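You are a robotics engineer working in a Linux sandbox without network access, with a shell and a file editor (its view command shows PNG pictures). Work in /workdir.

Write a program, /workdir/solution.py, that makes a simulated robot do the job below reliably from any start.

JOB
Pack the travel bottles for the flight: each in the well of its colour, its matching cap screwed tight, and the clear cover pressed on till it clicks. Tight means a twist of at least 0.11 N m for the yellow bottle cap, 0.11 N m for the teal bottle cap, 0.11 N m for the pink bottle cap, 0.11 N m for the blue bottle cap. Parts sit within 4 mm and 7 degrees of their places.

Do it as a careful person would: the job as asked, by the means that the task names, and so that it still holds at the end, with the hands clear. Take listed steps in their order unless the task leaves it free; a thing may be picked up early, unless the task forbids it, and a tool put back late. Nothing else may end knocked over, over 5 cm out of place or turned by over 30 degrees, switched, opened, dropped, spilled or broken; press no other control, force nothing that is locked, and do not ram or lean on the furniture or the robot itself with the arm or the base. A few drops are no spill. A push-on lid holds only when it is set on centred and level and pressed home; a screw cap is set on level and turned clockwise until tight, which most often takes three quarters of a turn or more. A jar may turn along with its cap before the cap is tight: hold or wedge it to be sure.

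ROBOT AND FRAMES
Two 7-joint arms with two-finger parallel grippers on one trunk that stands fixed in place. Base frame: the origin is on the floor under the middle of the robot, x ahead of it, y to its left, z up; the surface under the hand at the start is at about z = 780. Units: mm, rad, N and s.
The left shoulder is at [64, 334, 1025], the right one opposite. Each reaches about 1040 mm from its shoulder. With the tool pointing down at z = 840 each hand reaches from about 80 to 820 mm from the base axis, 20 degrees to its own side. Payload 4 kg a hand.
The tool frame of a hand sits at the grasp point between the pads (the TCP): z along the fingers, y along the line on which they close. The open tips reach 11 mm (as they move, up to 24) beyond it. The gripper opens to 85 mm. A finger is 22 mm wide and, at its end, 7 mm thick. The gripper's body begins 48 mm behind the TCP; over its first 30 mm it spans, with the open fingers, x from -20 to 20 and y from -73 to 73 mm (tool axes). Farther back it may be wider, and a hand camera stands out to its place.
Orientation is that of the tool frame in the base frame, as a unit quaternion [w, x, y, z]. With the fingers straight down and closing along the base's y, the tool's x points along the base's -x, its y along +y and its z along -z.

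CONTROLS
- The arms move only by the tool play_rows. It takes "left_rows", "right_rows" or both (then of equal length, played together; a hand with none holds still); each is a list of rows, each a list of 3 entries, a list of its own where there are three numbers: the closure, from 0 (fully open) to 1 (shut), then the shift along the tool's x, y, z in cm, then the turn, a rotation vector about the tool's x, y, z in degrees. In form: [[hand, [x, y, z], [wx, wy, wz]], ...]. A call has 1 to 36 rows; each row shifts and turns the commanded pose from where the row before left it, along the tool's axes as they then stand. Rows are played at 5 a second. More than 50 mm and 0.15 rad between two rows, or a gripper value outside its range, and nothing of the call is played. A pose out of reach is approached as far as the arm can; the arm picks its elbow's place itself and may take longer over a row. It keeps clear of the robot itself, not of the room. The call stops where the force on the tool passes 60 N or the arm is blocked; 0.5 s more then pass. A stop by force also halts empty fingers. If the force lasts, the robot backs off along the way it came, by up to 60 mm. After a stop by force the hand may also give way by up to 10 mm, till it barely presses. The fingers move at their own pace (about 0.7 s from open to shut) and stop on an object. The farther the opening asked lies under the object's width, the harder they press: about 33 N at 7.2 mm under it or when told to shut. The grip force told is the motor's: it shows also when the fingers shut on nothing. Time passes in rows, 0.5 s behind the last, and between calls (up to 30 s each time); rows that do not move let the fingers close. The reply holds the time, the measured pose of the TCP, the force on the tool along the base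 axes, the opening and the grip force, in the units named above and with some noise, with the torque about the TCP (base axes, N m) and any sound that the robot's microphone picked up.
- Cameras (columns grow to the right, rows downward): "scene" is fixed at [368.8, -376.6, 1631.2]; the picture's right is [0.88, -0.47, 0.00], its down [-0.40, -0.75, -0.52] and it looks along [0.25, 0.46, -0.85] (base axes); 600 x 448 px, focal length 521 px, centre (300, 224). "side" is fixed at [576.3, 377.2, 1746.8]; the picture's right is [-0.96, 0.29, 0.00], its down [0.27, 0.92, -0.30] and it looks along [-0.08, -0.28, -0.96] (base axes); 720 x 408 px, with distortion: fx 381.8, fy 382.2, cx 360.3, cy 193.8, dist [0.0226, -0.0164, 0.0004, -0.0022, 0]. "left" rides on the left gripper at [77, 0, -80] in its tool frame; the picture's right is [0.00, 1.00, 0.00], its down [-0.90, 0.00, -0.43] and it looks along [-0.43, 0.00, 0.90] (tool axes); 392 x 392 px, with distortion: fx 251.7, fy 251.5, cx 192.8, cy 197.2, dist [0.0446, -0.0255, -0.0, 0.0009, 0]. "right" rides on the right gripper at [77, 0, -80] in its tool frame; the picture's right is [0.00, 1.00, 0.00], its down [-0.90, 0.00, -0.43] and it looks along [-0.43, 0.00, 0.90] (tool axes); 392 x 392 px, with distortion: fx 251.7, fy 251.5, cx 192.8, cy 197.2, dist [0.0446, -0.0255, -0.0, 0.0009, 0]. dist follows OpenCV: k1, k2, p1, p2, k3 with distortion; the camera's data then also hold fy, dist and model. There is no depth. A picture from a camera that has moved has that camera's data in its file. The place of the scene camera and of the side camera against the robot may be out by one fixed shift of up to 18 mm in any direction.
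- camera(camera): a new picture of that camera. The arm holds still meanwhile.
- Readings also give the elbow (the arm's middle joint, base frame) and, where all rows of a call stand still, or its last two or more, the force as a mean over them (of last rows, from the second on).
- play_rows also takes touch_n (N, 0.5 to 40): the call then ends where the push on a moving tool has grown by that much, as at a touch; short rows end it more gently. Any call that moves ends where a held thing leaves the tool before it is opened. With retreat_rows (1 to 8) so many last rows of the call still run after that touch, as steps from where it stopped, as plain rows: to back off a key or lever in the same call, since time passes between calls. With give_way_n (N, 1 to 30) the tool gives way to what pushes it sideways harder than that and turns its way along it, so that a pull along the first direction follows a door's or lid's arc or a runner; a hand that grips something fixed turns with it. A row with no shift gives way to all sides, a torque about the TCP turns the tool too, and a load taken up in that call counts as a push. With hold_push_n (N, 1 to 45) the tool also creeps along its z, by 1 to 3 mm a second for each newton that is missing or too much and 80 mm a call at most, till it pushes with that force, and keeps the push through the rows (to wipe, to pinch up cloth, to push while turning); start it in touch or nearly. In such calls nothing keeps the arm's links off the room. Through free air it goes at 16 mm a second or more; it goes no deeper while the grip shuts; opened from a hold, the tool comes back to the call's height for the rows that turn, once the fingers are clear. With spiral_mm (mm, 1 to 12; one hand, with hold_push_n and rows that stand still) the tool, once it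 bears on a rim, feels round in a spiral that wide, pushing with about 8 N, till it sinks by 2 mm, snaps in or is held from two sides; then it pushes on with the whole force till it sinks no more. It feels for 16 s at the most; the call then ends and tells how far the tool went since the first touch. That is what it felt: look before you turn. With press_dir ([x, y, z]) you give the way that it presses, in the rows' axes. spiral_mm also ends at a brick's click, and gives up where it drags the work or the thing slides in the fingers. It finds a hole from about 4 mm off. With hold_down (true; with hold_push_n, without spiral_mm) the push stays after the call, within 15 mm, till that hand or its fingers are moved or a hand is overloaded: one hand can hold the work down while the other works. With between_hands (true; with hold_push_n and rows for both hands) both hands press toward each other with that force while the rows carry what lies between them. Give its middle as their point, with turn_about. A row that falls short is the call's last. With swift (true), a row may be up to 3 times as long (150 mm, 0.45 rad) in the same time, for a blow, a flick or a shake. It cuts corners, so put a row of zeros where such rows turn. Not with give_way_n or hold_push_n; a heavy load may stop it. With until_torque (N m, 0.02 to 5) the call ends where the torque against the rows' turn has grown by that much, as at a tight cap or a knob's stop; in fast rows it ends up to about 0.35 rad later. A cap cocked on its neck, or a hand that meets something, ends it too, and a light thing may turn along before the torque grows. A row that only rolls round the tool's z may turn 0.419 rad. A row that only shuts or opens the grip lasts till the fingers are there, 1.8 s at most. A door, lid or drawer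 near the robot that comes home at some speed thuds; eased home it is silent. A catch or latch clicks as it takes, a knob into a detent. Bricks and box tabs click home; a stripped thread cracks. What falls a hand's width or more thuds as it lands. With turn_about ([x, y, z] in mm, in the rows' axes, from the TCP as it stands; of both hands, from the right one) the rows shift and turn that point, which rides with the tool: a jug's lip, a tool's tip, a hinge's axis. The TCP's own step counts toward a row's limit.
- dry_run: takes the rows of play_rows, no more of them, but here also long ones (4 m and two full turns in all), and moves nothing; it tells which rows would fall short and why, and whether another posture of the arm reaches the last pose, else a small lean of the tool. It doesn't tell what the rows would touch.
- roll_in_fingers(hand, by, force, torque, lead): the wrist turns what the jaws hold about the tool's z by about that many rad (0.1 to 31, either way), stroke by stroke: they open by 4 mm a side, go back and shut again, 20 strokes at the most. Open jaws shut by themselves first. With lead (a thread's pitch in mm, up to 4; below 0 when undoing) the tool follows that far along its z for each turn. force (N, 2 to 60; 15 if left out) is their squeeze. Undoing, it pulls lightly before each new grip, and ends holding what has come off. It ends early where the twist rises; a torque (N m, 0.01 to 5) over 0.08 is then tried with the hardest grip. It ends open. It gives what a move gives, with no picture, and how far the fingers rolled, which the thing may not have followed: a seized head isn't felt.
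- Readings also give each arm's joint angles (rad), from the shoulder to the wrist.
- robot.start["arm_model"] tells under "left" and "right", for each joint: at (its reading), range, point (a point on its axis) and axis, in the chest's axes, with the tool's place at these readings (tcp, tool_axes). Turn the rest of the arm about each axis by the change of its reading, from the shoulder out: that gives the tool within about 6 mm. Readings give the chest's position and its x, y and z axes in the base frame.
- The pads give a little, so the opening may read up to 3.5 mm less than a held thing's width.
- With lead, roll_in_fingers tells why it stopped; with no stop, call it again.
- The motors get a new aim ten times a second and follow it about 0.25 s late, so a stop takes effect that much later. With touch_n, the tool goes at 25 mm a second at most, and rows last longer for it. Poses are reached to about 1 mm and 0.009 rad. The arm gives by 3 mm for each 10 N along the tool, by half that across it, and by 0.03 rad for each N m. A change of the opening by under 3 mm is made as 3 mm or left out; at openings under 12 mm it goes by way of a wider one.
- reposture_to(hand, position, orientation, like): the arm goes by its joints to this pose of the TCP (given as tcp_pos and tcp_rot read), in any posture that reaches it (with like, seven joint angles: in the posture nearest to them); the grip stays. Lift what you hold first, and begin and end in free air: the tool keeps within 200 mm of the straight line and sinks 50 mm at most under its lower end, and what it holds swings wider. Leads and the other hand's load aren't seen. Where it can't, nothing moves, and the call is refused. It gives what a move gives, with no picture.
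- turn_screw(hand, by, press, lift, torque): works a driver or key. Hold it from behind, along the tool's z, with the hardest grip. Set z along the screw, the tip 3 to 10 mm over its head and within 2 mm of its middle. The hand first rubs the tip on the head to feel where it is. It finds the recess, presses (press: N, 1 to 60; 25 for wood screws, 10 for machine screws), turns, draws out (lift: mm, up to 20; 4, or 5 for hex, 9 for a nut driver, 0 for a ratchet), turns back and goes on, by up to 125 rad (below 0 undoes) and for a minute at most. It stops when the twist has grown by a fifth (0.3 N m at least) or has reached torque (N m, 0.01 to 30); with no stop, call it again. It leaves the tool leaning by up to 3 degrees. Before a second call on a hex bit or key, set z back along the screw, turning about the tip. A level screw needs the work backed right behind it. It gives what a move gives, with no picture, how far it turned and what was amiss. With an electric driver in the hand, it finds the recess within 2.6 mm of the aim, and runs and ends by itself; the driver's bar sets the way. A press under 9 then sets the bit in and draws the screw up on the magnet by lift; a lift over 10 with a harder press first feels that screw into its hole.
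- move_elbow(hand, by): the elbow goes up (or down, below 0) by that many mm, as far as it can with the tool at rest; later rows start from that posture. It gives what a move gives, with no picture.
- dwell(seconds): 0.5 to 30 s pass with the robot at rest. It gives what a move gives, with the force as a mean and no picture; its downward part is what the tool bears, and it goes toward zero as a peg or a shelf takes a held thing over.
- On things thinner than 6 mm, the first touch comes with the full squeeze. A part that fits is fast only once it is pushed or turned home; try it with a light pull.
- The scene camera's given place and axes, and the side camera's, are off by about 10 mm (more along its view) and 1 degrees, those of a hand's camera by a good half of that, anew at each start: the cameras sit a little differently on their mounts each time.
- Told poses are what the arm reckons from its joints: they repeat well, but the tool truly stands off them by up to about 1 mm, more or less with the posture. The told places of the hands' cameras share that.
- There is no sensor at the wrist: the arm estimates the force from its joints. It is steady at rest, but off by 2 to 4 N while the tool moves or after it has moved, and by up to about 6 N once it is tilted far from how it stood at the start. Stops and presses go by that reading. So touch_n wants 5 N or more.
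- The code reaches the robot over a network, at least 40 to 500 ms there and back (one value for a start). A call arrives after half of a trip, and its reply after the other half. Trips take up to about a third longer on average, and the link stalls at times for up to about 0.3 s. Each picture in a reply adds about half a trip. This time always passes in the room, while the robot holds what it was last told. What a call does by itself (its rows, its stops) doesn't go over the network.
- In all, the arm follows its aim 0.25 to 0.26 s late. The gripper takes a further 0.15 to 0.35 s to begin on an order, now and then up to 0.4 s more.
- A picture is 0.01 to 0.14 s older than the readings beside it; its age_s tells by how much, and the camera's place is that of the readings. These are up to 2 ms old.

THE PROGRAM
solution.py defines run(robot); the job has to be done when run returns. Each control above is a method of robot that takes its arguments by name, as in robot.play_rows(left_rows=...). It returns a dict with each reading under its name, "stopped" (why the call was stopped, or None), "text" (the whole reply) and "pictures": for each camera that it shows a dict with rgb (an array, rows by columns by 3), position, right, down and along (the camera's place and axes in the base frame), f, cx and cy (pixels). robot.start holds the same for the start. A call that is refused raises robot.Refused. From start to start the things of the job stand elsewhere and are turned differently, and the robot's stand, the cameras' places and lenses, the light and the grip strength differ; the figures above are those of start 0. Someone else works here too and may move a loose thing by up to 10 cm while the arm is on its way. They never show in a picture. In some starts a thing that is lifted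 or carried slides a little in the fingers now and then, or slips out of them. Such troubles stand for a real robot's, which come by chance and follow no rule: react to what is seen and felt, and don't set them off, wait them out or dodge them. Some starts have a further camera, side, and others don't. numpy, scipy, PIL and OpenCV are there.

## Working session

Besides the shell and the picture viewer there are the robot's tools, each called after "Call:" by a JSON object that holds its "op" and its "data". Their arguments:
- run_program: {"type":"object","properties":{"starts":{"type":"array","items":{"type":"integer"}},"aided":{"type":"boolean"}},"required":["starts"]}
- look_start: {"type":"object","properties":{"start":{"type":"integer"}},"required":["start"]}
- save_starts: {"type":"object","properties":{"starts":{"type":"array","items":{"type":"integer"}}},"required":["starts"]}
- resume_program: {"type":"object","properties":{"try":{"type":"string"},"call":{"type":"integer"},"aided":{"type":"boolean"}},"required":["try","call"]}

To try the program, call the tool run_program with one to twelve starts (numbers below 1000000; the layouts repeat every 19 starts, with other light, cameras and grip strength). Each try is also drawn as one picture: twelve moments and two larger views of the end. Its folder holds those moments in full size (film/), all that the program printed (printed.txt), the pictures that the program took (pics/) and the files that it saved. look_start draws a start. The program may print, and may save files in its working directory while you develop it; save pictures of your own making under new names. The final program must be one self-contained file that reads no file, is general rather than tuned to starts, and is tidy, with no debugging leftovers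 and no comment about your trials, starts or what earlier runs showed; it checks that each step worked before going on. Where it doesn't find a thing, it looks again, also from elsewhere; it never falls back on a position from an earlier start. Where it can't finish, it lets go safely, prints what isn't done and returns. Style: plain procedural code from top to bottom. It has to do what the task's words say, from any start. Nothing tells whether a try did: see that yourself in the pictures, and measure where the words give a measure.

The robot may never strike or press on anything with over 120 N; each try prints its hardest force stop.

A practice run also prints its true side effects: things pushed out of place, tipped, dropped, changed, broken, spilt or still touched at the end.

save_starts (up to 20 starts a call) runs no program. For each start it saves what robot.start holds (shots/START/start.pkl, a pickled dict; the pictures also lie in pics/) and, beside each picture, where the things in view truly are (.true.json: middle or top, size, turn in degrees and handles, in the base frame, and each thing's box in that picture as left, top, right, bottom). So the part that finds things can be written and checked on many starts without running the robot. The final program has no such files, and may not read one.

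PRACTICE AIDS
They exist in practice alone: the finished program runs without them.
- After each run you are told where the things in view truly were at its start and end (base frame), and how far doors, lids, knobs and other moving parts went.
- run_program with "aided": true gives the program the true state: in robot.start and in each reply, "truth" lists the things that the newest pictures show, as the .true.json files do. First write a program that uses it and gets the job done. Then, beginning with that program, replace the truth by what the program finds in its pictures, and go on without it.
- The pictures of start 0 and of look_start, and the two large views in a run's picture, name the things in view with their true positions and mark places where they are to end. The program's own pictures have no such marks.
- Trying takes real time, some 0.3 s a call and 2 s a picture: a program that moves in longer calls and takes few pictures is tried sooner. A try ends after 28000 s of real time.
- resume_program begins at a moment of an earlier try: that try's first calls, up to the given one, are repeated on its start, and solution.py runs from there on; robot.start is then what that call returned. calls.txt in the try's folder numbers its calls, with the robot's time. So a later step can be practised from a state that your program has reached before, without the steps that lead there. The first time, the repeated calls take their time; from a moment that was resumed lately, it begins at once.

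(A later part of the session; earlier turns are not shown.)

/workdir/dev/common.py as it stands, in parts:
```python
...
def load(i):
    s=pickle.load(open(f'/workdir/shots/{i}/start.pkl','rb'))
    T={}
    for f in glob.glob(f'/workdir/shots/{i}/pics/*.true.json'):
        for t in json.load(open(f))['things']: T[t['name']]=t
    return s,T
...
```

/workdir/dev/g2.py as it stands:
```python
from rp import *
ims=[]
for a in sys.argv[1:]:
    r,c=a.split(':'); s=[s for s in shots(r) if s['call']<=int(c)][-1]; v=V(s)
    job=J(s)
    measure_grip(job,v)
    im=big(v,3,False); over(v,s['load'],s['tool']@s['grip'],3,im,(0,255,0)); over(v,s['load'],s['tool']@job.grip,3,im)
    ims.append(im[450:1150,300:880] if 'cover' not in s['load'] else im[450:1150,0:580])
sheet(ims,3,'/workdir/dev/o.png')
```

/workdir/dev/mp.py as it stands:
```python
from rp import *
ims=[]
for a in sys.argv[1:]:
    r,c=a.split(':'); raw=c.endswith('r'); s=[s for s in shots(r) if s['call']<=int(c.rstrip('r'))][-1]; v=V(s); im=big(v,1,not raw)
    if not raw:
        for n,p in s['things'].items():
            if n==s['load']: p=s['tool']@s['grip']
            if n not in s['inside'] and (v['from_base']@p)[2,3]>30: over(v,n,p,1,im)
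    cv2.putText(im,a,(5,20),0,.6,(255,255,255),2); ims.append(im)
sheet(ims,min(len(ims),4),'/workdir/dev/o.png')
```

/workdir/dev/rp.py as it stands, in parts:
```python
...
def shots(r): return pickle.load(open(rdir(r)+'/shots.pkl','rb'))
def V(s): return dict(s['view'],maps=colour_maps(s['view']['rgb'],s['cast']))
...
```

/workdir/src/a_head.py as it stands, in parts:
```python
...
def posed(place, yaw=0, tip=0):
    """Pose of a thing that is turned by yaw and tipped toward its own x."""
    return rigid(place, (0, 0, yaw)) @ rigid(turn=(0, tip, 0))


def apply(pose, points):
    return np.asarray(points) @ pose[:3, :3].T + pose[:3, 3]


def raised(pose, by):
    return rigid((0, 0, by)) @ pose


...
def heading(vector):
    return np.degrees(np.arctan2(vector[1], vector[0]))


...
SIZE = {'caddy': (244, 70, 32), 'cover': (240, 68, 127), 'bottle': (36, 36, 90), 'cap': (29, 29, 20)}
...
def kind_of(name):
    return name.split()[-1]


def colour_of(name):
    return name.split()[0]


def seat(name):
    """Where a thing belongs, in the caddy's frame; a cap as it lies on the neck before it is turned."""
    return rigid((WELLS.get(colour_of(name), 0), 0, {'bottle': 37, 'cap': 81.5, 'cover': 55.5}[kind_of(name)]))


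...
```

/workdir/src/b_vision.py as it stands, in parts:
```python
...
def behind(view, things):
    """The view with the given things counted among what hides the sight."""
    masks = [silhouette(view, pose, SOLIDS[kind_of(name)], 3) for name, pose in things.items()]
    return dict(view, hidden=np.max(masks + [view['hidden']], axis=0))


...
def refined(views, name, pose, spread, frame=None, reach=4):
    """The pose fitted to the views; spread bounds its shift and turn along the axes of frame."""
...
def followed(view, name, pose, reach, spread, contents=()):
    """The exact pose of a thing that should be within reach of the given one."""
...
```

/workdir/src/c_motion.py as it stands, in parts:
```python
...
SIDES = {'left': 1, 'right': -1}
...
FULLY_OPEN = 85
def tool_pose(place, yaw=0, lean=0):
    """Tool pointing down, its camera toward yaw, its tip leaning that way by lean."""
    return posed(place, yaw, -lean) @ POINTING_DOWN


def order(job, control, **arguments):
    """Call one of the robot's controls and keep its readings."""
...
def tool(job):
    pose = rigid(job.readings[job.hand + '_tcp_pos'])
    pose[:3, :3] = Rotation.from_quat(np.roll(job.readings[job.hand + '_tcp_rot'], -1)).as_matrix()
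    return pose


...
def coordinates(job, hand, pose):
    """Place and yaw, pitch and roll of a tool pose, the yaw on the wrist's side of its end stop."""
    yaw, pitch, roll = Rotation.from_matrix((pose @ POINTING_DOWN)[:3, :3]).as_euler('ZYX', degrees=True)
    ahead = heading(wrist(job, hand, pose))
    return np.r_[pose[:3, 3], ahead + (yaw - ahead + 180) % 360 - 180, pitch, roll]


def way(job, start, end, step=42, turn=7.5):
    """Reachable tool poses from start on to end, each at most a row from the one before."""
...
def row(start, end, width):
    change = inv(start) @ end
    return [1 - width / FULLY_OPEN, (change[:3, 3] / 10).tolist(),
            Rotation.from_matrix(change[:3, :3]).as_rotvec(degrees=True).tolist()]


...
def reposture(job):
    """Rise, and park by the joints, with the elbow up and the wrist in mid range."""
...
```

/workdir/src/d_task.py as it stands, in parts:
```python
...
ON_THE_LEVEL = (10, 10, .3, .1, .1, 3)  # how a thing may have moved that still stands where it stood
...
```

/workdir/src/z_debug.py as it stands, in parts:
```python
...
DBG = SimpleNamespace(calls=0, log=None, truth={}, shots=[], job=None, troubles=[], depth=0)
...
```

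View /workdir/dev/o.png

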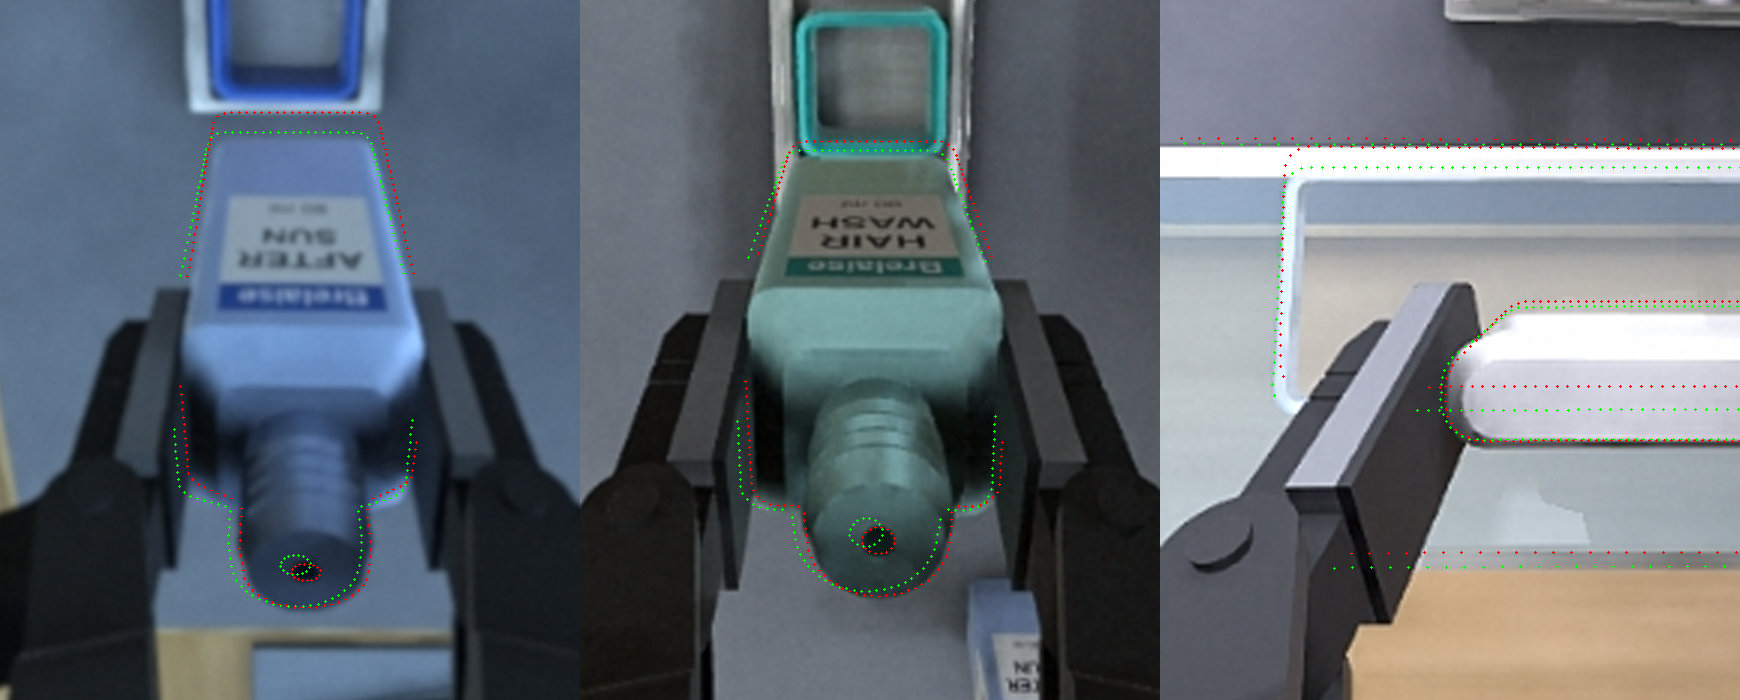

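```bash
cd /workdir/dev; python g2.py 20_37:155 20_37:174 20_37:325; cd ..; dev/lg 20_37 148 158 a | cut -c1-170; dev/lg 20_37 167 177 a | cut -c1-170;  dev/lg 20_37 318 328 a | cut -c1-170
```

```text
148 . r 8 [522.3 -184.5 915.4 30.2 -0.1 -0.4] w 58.0 F [-0.8 -0.4 -1.2] Mz -0.04 
149 follow pink bottle 0.98 [0.2 -0. -1. ] [523.2 -185.1 824.8] tilt 0.4 yaw -60.0 ERR [1.2 0.9 -0.2] T0 y120.0
150 . r 3 {'touch_n': 10} [523. -185.3 848. 30.2 -0.1 -0.4] w 58.0 F [0.3 -1.5 1.1] Mz -0.01 
151 . r 2 [522.8 -185.4 849. 30.1 -0.1 -0.4] w 34.8 F [1.2 -1.5 0.3] Mz -0.04 
152 . r 3 [522.8 -185.3 873.4 30.1 -0. -0.4] w 34.8 F [0.7 -0.9 -0.6] Mz -0.02 
154 . r 14 [697.4 -152.3 971.2 90.2 0. 0. ] w 34.8 F [-0.2 -0.2 -1.7] Mz -0.01 
155 grip pink bottle shift [0.1 0.3 4.8] turn [-0. 1.2 0. ] 0.79 [697.7 -152.2 942.4] tilt 1.2 yaw -89.8 ERR [0.7 0.8 -0.6] T1 y-180.0
155 follow caddy 0.73 [-0.2 0.3 -0. ] [696.4 -108.7 804.5] tilt 0.1 yaw -89.9 ERR [1.4 1.3 -0.5] T0 y-90.0
156 . r 2 [696. -136. 970.7 90.2 1.1 0.1] w 34.8 F [0.5 -1.4 -1.3] Mz 0.01 
157 . r 3 {'touch_n': 6} [695.8 -136.8 870.8 90. 1.1 0.2] w 34.8 F [-0.1 -1.3 -1.3] Mz 0.05 STOP 3
157 lowered pink bottle 0.4
158 . r 2 [695.8 -136.8 870.7 90. 1.1 0.2] w 44.8 F [0.2 -1.2 -1.6] Mz 0.04 
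167 . r 3 [742.6 -320. 923.8 0. -10.1 -0.2] w 58.0 F [0.1 -1.2 -0.9] Mz 0.04 
168 follow blue bottle 1.00 [0.2 0.3 -1. ] [756.4 -319.1 835.5] tilt 0.1 yaw -0.1 ERR [1.4 0.9 1.5] T0 y-90.0
169 . r 3 {'touch_n': 10} [754.8 -318.8 859.2 -0.1 -9.8 0.1] w 58.0 F [-0.7 -1.2 0. ] Mz 0.12 
170 . r 2 [754.8 -319. 859.7 0. -9.8 -0. ] w 34.8 F [0. -0.8 0.9] Mz 0.1 
171 . r 3 [754.2 -318.8 883.9 -0.1 -9.8 0.1] w 34.8 F [0.7 0. -2. ] Mz -0.05 
173 . r 18 [696.3 -209.3 970.1 90.4 -9.9 -0. ] w 34.8 F [0.5 -1. -2.1] Mz 0.02 
174 grip blue bottle shift [-0.1 0.4 3.9] turn [0.1 0.7 0. ] 0.70 [696.7 -207.1 942.4] tilt 0.6 yaw -89.6 ERR [0.7 1.9 1.4] T1 y0.0
174 follow caddy 0.69 [-0. -0. 0.] [696.4 -108.7 804.5] tilt 0.1 yaw -89.9 ERR [1.4 1.3 -0.5] T0 y-90.0
175 . r 2 [696.4 -195.2 970.3 90. -9.1 -0.2] w 34.8 F [0.3 -1.1 -0.9] Mz 0.03 
176 . r 3 {'touch_n': 6} [695.6 -194.4 871. 90. -9.1 -0.2] w 34.8 F [0.8 0.3 -0.9] Mz 0.01 STOP 3
176 lowered blue bottle 1.6
177 . r 2 [695.6 -194.3 870.9 90. -9.1 -0.2] w 44.8 F [1. 0.4 -1.3] Mz 0.02 
318 . r 23 [665.7 131.8 877.5 43. -19.9 0.1] w 51.2 F [0.2 -1.1 -0.4] Mz 0.08 
319 follow pink cap 1.00 [1.6 0.2 0.2] [686.6 151.1 801.4] tilt 0.1 yaw -2.0 ERR [1.6 1.1 2.4] T0 y-90.0
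320 . r 3 {'touch_n': 10} [683.1 147.9 819.6 43. -19.9 0.1] w 51.2 F [0.1 -1.5 -0.9] Mz 0.03 
321 . r 2 [683.1 147.7 820. 43.1 -19.9 -0.3] w 28.8 F [0.2 -1. 0.6] Mz 0.0 
322 . r 3 [683.1 147.7 844. 43.1 -19.9 -0.3] w 28.8 F [0.2 -0.4 -0.2] Mz -0.04 
324 . r 12 [666.9 -137. 934.2 -0.1 -19.9 0. ] w 28.8 F [0.5 -2.4 -1.3] Mz 0.03 
325 grip pink cap shift [-0.5 -0.9 2.2] turn [-0. -0.3 -0. ] 0.93 [671.9 -136.1 914.8] tilt 0.3 yaw -90.1 ERR [1.9 0.9 1.8] T0 y-133.0
325 follow caddy 0.56 [1. 0.4 0. ] [697.4 -108.5 804.6] tilt 0.2 yaw -90.5 ERR [1.4 0.5 -0.4] T0 y-91.0
325 follow mouth 1.00 [-0.3 -0.7 -0. ] [697. -137.2 841.7] tilt 0.2 yaw -90.5
325 neck [-0.3 -0.7 -0. ] 1.00 [697.1 -137.1 841.7] tilt 0.2 yaw -90.5 ERR [1.1 0.9 -0.3] T0 y179.0
326 . r 2 [691.8 -138.1 934.5 -0.5 -20. -0. ] w 28.8 F [1. -2.1 0.5] Mz 0.03 
327 . r 1 {'touch_n': 6} [692.8 -137.1 907.5 -0.5 -20. -0. ] w 28.8 F [0.4 -1.1 1.3] Mz 0.05 STOP 1
327 lowered pink cap 1.9
328 . r 2 [692.1 -137.7 907.6 -0.5 -20. -0. ] w 37.6 F [0.6 -1.3 1.4] Mz 0.03 
```

View /workdir/dev/o.png

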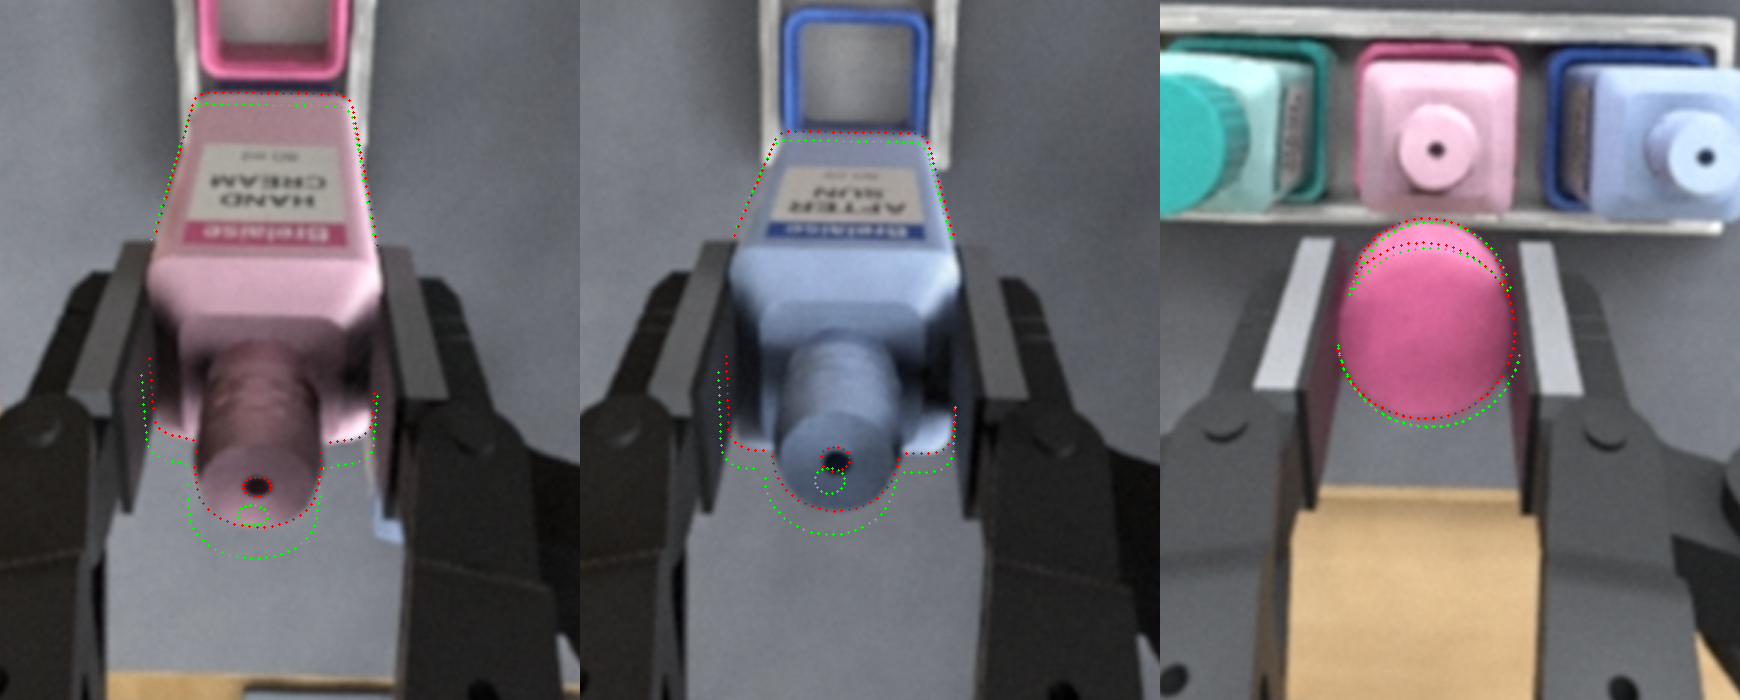

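```bash
cd /workdir/src; cat build.sh; cat ed.py; cat > t_aim.py <<'E'
def test(robot):
    job = SimpleNamespace(robot=robot, readings=dict(robot.start), hand='left', load=None, grip=None,
                          width=dict.fromkeys(SIDES, FULLY_OPEN), level=789, things={}, inside=[])
    DBG.job = job
    for job.hand in ('right', 'left'): reposture(job)
    rng = np.random.default_rng(0)
    goals = [tool_pose((600, 0, 1040) + rng.uniform(-50, 50, 3), rng.uniform(-10, 10), rng.uniform(20, 35)) for _ in range(20)]
    for mode in 'measured', 'aim':
        reposture(job); aim = tool(job); E = []
        for g in goals:
            poses = [aim if mode == 'aim' else tool(job)]; poses += way(job, poses[0], g); poses += poses[-1:]
            order(job, 'play_rows', left_rows=[row(a, b, 85) for a, b in zip(poses, poses[1:])]); aim = g
            E.append(coordinates(job, 'left', tool(job)) - coordinates(job, 'left', g))
        E = np.array(E); np.set_printoptions(precision=2)
        print(mode, E.mean(0), E.std(0), ((E - E.mean(0))[1:] * (E - E.mean(0))[:-1]).mean(0) / E.var(0), E[-1])
E
./build.sh t_aim.py
```

```text
#!/bin/sh
cd /workdir/src
if [ "$1" = final ]; then cat a_head.py b_vision.py c_motion.py d_task.py > ../solution.py
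else cat a_head.py b_vision.py c_motion.py d_task.py z_debug.py "$@" > ../solution.py; fi
python -m py_compile ../solution.py && wc -l ../solution.py
def sub(f,*pairs):
    s=open('/workdir/src/'+f).read()
    for a,b in zip(pairs[::2],pairs[1::2]):
        assert s.count(a)==1,(s.count(a),a); s=s.replace(a,b)
    open('/workdir/src/'+f,'w').write(s)
def func(f,name,new):
    import re
    s=open('/workdir/src/'+f).read(); a=s.index('\ndef '+name+'(')+1; m=re.search(r'\n\n\n',s[a:]); b=a+m.start() if m else len(s.rstrip())
    open('/workdir/src/'+f,'w').write(s[:a]+new.strip('\n')+s[b:] if new.strip() else s[:a]+s[b+3:])
1151 ../solution.py
```

Call:
{"op": "run_program", "data": {"starts": [20], "aided": true}}

```text
start 20: the program ran to its end; ended at 92 s after 48 calls; force stops 0; side effects: none; picture: runs/021_start20/film.png
truly, at the start (base frame, mm): bottle caddy middle [645.0, -160.0, 805.0], turned -90.0 degrees; yellow travel bottle middle [705.0, -460.0, 834.0], turned -90.0 degrees; teal travel bottle middle [595.0, -370.0, 834.0], turned -90.0 degrees; pink travel bottle middle [595.0, -460.0, 834.0], turned -90.0 degrees; blue travel bottle middle [438.0, -446.0, 798.0], turned 108.0 degrees; yellow bottle cap middle [500.0, 77.0, 795.0], turned -94.0 degrees; teal bottle cap middle [535.0, 250.0, 799.0], turned -33.0 degrees; pink bottle cap middle [635.0, 100.0, 799.0], turned -90.0 degrees; blue bottle cap middle [500.0, -124.0, 795.0], turned -166.0 degrees; clear caddy cover middle [745.0, 120.0, 852.0], turned -90.0 degrees; grey felt board middle [675.0, -160.0, 784.0], turned -90.0 degrees
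truly, at the end (base frame, mm): bottle caddy middle [645.0, -160.0, 805.0], turned -90.0 degrees; yellow travel bottle middle [705.0, -460.0, 834.0], turned -90.0 degrees; teal travel bottle middle [595.0, -370.0, 834.0], turned -90.0 degrees; pink travel bottle middle [595.0, -460.0, 834.0], turned -90.0 degrees; blue travel bottle middle [438.0, -446.0, 798.0], turned 108.0 degrees; yellow bottle cap middle [500.0, 77.0, 795.0], turned -94.0 degrees; teal bottle cap middle [535.0, 250.0, 799.0], turned -33.0 degrees; pink bottle cap middle [635.0, 100.0, 799.0], turned -90.0 degrees; blue bottle cap middle [500.0, -124.0, 795.0], turned -166.0 degrees; clear caddy cover middle [745.0, 120.0, 852.0], turned -90.0 degrees; grey felt board middle [675.0, -160.0, 784.0], turned -90.0 degrees; leaflet middle [960.0, -160.0, 913.0], turned -90.0 degrees; iron heat dial middle [795.0, -685.0, 865.0], turned to 0.0 degrees (shut 0.0, open 270.0)
truly, parts that move: iron heat dial turns from 0 (shut) to 270 (open) degrees: 0 at the start, 0 to 0 on the way, 0 at the end; middle table drawer slides from 0 (shut) to 340 (open) mm: 0 at the start, 0 to 0 on the way, 0 at the end
measured [ 0.06  0.05 -0.07 -0.01 -0.    0.01] [0.31 0.56 0.63 0.17 0.18 0.27] [-0.33 -0.54 -0.73 -0.45 -0.43 -0.64] [-0.12  0.02 -0.56 -0.05  0.22  0.04]
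aim [ 0.59 -0.46  0.17  0.05  0.1  -0.16] [0.27 0.34 0.33 0.13 0.11 0.16] [-0.17 -0.14 -0.22  0.17  0.07 -0.  ] [ 0.78 -0.78  0.04  0.22  0.08 -0.05]
inside 0 calls 48 pics 0 cpu 1 []
```

```bash
cd /workdir/dev; ls ../runs | tr '\n' ' '; cat > g3.py <<'E'
from rp import *
import collections
D=[]
for d in sorted(sum((glob.glob('/workdir/runs/%03d_*'%int(a)) for a in sys.argv[1:]),[])):
    if not os.path.exists(d+'/shots.pkl'): continue
    for s in pickle.load(open(d+'/shots.pkl','rb')):
        if s['load'] and s['by'][-1]=='carry' and s['by'][-2]!='set_down' and s['truth']: D.append(dict(s,run=d[-11:]))
pickle.dump(D,open('carry.pkl','wb')); print(collections.Counter(kind_of(s['load']) for s in D))
E
python g3.py 13 14 15 16 17 18 19 20
cat > g4.py <<'E'
from rp import *
np.set_printoptions(precision=2)
D=pickle.load(open('carry.pkl','rb'))
G={'prior':None,'a':(.5,1,4,.1,.1,.2),'b':(.1,1,4,.1,.1,.2),'c':(.1,.1,4,.1,.1,.1),'d':(.02,.02,4,.02,.02,.02)}
C={'lvl':ON_THE_LEVEL,'z2':(10,10,2,.01,.01,3),'z0':(10,10,.01,.01,.01,3)}
for kind in sys.argv[1:]:
    R={}
    for s in D:
        n=s['load']
        if kind_of(n)!=kind: continue
        v=V(s); p0=s['tool']@s['grip']; t=s['truth'][n]; L={}
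        for k,sp in G.items():
            p=p0
            if sp:
                F=posed(apply(s['tool'],(0,0,10)),heading(s['tool'][:3,0]))
                p=max((refined([v],'held bottle' if kind=='bottle' else n,raised(p0,-sl),sp,F,5) for sl in (0,5)),key=lambda r:r[0])[1]
            L[k]=np.r_[(apply(p,(0,0,-SIZE[kind][2]/2))-t['centre'])[:2],p[2,3]-t['centre'][2]]
        vb=behind(v,{n:p0})
        for c,sp in C.items():
            try: cad=followed(vb,'caddy',s['things']['caddy'],12,sp,s['inside'])
            except Trouble: print('lost',s['run'],s['call']); continue
            tc=s['truth']['caddy']; e=cad[:3,3]-tc['centre']
            if kind=='cap':
                b=cad@seat(colour_of(n)+' bottle'); e=followed(vb,'mouth',b,5,(3,3,.01,.01,.01,.01))[:3,3]-s['truth'][colour_of(n)+' bottle']['centre']
            for k in G: R.setdefault((k,c),[]).append((L[k]-e)@posed((0,0,0),heading(s['tool'][:3,0]))[:3,:3])
    for k,r in R.items(): r=np.array(r); print(kind,k,len(r),r.mean(0),r.std(0),abs(r).max(0))
E
python g4.py bottle cover cap
```

```text
002_start0 003_start8 004_start8 005_start8 006_start8 007_start8 008_start8 009_start8 011_start0 011_start12 011_start13 011_start15 011_start157 011_start20 011_start3 011_start5 011_start62 011_start81 012_start8 013_start0 013_start8 014_start8 015_start8 016_start0 016_start8 017_start0 017_start12 017_start13 017_start8 018_start13 019_start12 019_start13 019_start20 019_start3 019_start5 019_start9 020_start20 020_start26 020_start3 020_start31 020_start37 020_start5 021_start20 Counter({'bottle': 77, 'cap': 59, 'cover': 12})
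bottle ('prior', 'lvl') 77 [0.76 0.87 1.55] [1.   0.88 1.02] [3.23 2.68 5.7 ]
bottle ('a', 'lvl') 77 [0.43 0.22 0.75] [0.8  0.74 1.16] [3.3  1.74 3.5 ]
bottle ('b', 'lvl') 77 [0.75 0.2  1.14] [0.98 0.77 1.06] [3.25 1.57 3.13]
bottle ('c', 'lvl') 77 [0.75 0.84 1.08] [0.98 0.86 1.46] [3.25 2.66 4.33]
bottle ('d', 'lvl') 77 [0.76 0.87 1.08] [1.   0.88 1.49] [3.23 2.68 4.37]
bottle ('prior', 'z2') 77 [0.74 0.85 1.37] [0.99 0.89 1.02] [3.19 2.72 5.56]
bottle ('a', 'z2') 77 [0.41 0.21 0.58] [0.8  0.74 1.24] [3.27 1.77 4.03]
bottle ('b', 'z2') 77 [0.73 0.18 0.97] [0.97 0.78 1.11] [3.22 1.58 3.4 ]
bottle ('c', 'z2') 77 [0.74 0.83 0.91] [0.97 0.87 1.52] [3.22 2.7  4.01]
bottle ('d', 'z2') 77 [0.74 0.85 0.91] [0.99 0.89 1.54] [3.19 2.72 4.05]
bottle ('prior', 'z0') 77 [0.76 0.88 1.6 ] [1.   0.87 1.04] [3.24 2.68 5.71]
bottle ('a', 'z0') 77 [0.44 0.24 0.8 ] [0.81 0.74 1.14] [3.32 1.73 3.25]
bottle ('b', 'z0') 77 [0.75 0.21 1.19] [0.98 0.78 1.05] [3.26 1.57 3.16]
bottle ('c', 'z0') 77 [0.76 0.85 1.13] [0.99 0.85 1.45] [3.26 2.66 4.38]
bottle ('d', 'z0') 77 [0.76 0.88 1.13] [1.   0.87 1.49] [3.24 2.68 4.42]
cover ('prior', 'lvl') 12 [-0.78 -0.24  1.19] [1.04 0.8  0.75] [2.45 1.5  3.07]
cover ('a', 'lvl') 12 [-0.81 -0.19  0.52] [0.73 0.48 0.59] [2.09 1.03 1.46]
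cover ('b', 'lvl') 12 [-0.82 -0.23  0.66] [0.87 0.5  0.85] [2.09 1.04 2.17]
cover ('c', 'lvl') 12 [-0.82 -0.24  0.69] [0.88 0.7  0.87] [2.1  1.32 2.15]
cover ('d', 'lvl') 12 [-0.79 -0.24  0.79] [1.03 0.79 1.08] [2.43 1.49 2.7 ]
cover ('prior', 'z2') 12 [-0.81 -0.29  1.35] [1.03 0.78 0.65] [2.47 1.51 2.6 ]
cover ('a', 'z2') 12 [-0.84 -0.24  0.68] [0.73 0.48 0.49] [1.99 1.09 1.47]
cover ('b', 'z2') 12 [-0.84 -0.28  0.81] [0.88 0.5  0.77] [1.99 1.09 2.38]
cover ('c', 'z2') 12 [-0.84 -0.3   0.85] [0.89 0.69 0.79] [2.   1.37 2.53]
cover ('d', 'z2') 12 [-0.81 -0.29  0.95] [1.02 0.78 1.05] [2.45 1.5  2.91]
cover ('prior', 'z0') 12 [-0.78 -0.24  1.18] [1.04 0.79 0.78] [2.44 1.51 3.09]
cover ('a', 'z0') 12 [-0.81 -0.2   0.51] [0.73 0.47 0.62] [2.09 1.03 1.51]
cover ('b', 'z0') 12 [-0.81 -0.24  0.64] [0.87 0.48 0.87] [2.09 1.03 2.21]
cover ('c', 'z0') 12 [-0.81 -0.25  0.67] [0.88 0.69 0.89] [2.1  1.31 2.19]
cover ('d', 'z0') 12 [-0.78 -0.25  0.77] [1.03 0.78 1.1 ] [2.43 1.5  2.74]
cap ('prior', 'lvl') 59 [ 0.19 -0.19  0.41] [0.93 0.77 1.67] [2.35 1.96 4.37]
cap ('a', 'lvl') 59 [ 0.08 -0.02  0.54] [0.69 0.4  1.03] [1.74 1.11 3.14]
cap ('b', 'lvl') 59 [ 0.18 -0.    0.68] [0.92 0.42 1.22] [2.33 1.16 3.37]
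cap ('c', 'lvl') 59 [ 0.18 -0.17  0.72] [0.92 0.73 1.25] [2.34 1.91 3.43]
cap ('d', 'lvl') 59 [ 0.19 -0.19  0.75] [0.93 0.77 1.26] [2.35 1.95 3.49]
cap ('prior', 'z2') 59 [ 0.34 -0.16  0.81] [0.92 0.76 1.4 ] [2.43 1.94 4.45]
cap ('a', 'z2') 59 [0.23 0.01 0.95] [0.67 0.43 0.81] [1.82 1.13 2.74]
cap ('b', 'z2') 59 [0.33 0.02 1.08] [0.91 0.45 1.1 ] [2.4  1.18 3.6 ]
cap ('c', 'z2') 59 [ 0.33 -0.15  1.13] [0.91 0.71 1.16] [2.42 1.83 3.59]
cap ('d', 'z2') 59 [ 0.34 -0.16  1.15] [0.92 0.75 1.18] [2.43 1.93 3.67]
cap ('prior', 'z0') 59 [ 0.16 -0.19  0.38] [0.93 0.77 1.71] [2.33 1.96 4.38]
cap ('a', 'z0') 59 [ 0.05 -0.02  0.52] [0.69 0.4  1.07] [1.73 1.1  3.2 ]
cap ('b', 'z0') 59 [ 0.15 -0.01  0.66] [0.91 0.42 1.26] [2.31 1.16 3.51]
cap ('c', 'z0') 59 [ 0.15 -0.18  0.7 ] [0.92 0.73 1.28] [2.33 1.92 3.57]
cap ('d', 'z0') 59 [ 0.16 -0.19  0.73] [0.93 0.77 1.29] [2.33 1.96 3.63]
```

```bash
cd /workdir/dev; python - <<'E'
from rp import *
S=shots('20_37'); print([(i,s['call']) for i,s in enumerate(S) if 474<s['call']<526]); print(S[-1]['truth']['cover'])
E
python mp.py 20_37:484r 20_37:487r 20_37:490r 20_37:493r 20_37:496r 20_37:499r 20_37:502r 20_37:505r
```

```text
[(74, 481), (75, 486), (76, 489), (77, 492), (78, 495), (79, 498), (80, 501), (81, 504), (82, 507), (83, 510), (84, 515), (85, 518), (86, 521), (87, 524)]
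{'name': 'clear caddy cover', 'centre': [685.0, 169.0, 823.0], 'size': [240.0, 68.0, 127.0], 'yaw': -95.0, 'tilt': 90, 'foot_top_z': [789.0, 857.0]}
```

View /workdir/dev/o.png

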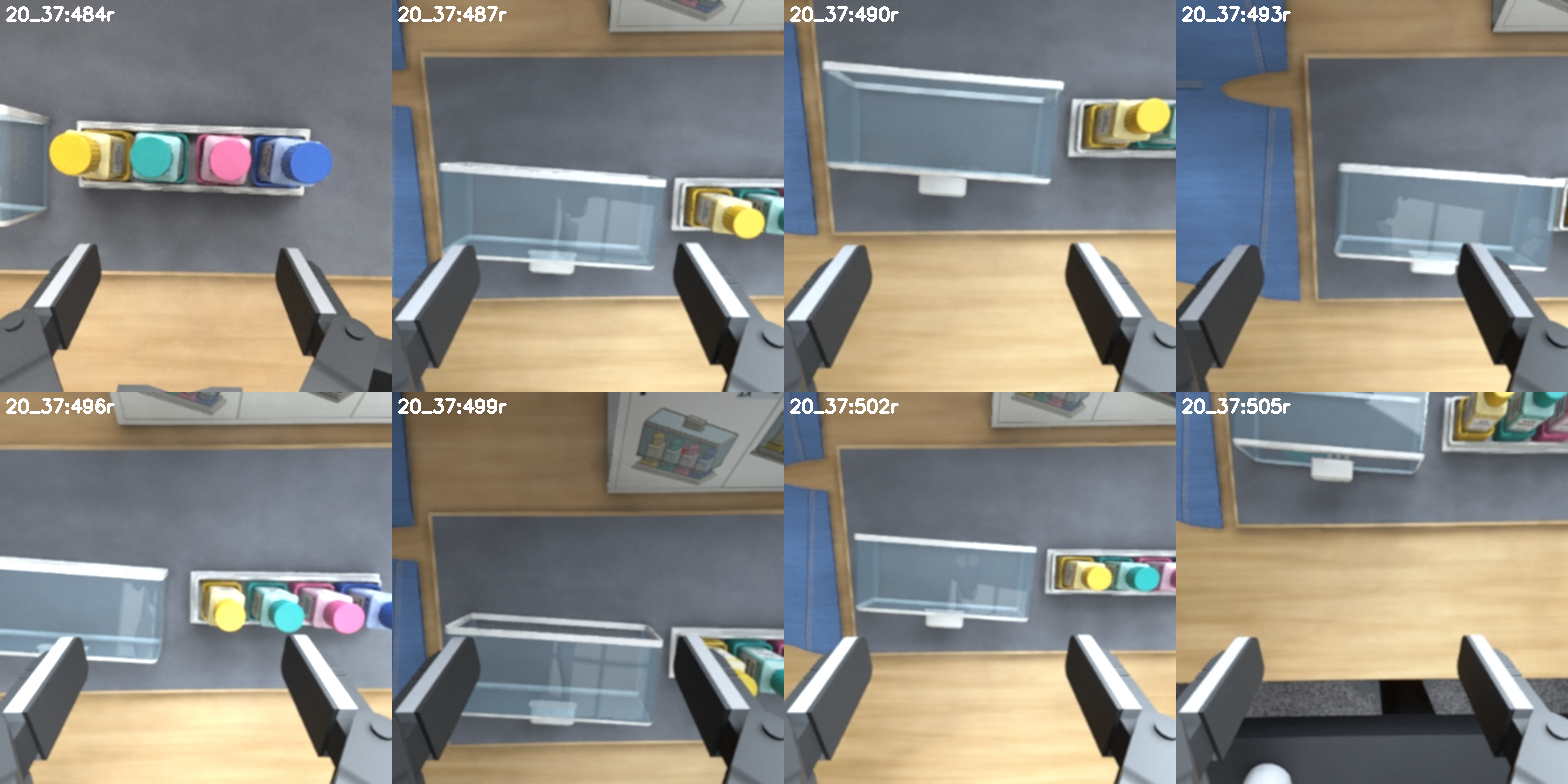

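```bash
cd /workdir; grep -ho "heard=.*" runs/0*/log.txt | sort | uniq -c; grep -h -B3 "heard=" runs/020_start{20,3,26,5}/log.txt | cut -c1-130; grep -h "heard=" runs/020_start37/log.txt | cut -c1-250; cat dev/lg
```

```text
      9 heard=snap
507 1180.7    . r 5  [ 645.9 -158.9 1029.3   -1.2  -19.7   -0.4] w 59.6 F [-0.1  1.7 -2.4] Mz -0.28 q [ 0.8  0.6  0.8  1.3 -0.4  1
508 1186.3    . r 3 {'touch_n': 6} [ 645.8 -158.8  922.8   -1.4  -20.     0.1] w 59.6 F [-0.5  0.1 -0.4] Mz -0.22 q [ 0.8  0.7  0.
508 1186.3   lowered cover 2.5
509 1189.5    . r 12  [ 645.4 -158.4  921.4   -1.4  -20.1    0.1] w 59.6 F [ 0.5  0.  -1.6] Mz -0.21 q [ 0.8  0.7  0.7  1.5 -0.5  
--
515 1117.9    . r 5  [ 694.4 -115.  1030.1   -0.3  -20.    -0.1] w 59.1 F [ 1.1  1.2 -1. ] Mz -0.27 q [ 0.5  0.7  0.3  1.  -0.1  1
516 1123.4    . r 3 {'touch_n': 6} [ 694.1 -114.7  923.1   -0.9  -20.2   -0.1] w 59.1 F [1.5 0.2 0.8] Mz -0.07 q [ 0.5  0.7  0.3  
516 1123.4   lowered cover 2.1
517 1126.5    . r 12  [ 694.1 -114.3  921.8   -0.9  -20.2   -0.1] w 59.1 F [1.3 2.4 0. ] Mz 0.01 q [ 0.5  0.7  0.3  1.3 -0.1  0.8 
--
579 1143.1    . l 5  [ 647.1 -112.9 1032.4   -0.6  -20.7   -0.1] w 59.1 F [1.  1.3 0.4] Mz -0.21 q [ 0.9  0.9  0.6  0.5 -0.3  1.5 
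580 1148.6    . l 3 {'touch_n': 6} [ 645.5 -113.5  924.7   -1.   -20.7   -0.2] w 59.1 F [0.4 1.1 3. ] Mz -0.31 q [ 0.9  1.   0.6  
580 1148.6   lowered cover 1.7
581 1151.6    . l 12  [ 645.5 -113.   923.3   -1.   -20.6   -0.3] w 59.1 F [-0.4  0.9  1. ] Mz -0.32 q [ 0.9  1.   0.6  0.8 -0.3  
--
574 1159.9    . r 5  [ 639.6 -156.9 1030.2   -0.7  -20.    -0.2] w 59.1 F [-1.4  0.5 -2.2] Mz 0.12 q [ 0.1  0.5 -0.4  1.3  0.4  1.
575 1165.2    . r 3 {'touch_n': 6} [ 638.6 -157.4  923.9   -0.7  -20.    -0.1] w 59.1 F [-1.8 -1.1 -1. ] Mz 0.26 q [ 0.2  0.6 -0.3
575 1165.2   lowered cover 2.0
576 1168.2    . r 12  [ 638.5 -158.   922.4   -0.8  -20.     0. ] w 59.1 F [-1.9  0.9 -2.9] Mz 0.16 q [ 0.2  0.6 -0.3  1.5  0.5  0
#!/bin/bash
# lg RUN_START from to [all]
d=$(printf "/workdir/runs/%03d_start%s" ${1%_*} ${1#*_})
awk -v a=$2 -v b=$3 '$1>=a && $1<=b' $d/log.txt | grep -v -E " srv |picture" | { if [ -z "$4" ]; then grep -v "   \. " ; else cat; fi; } | sed -E 's/^ *([0-9]+) +[0-9.]+ +/\1 /; s/ +/ /g; s/\[ /[/g; s/array//g; s/stopped in row/STOP/; s/ \((left|right).*//' | { if [ "$4" = q ]; then cat; else sed 's/ q \[[^]]*\]//'; fi; } | cut -c1-170
```

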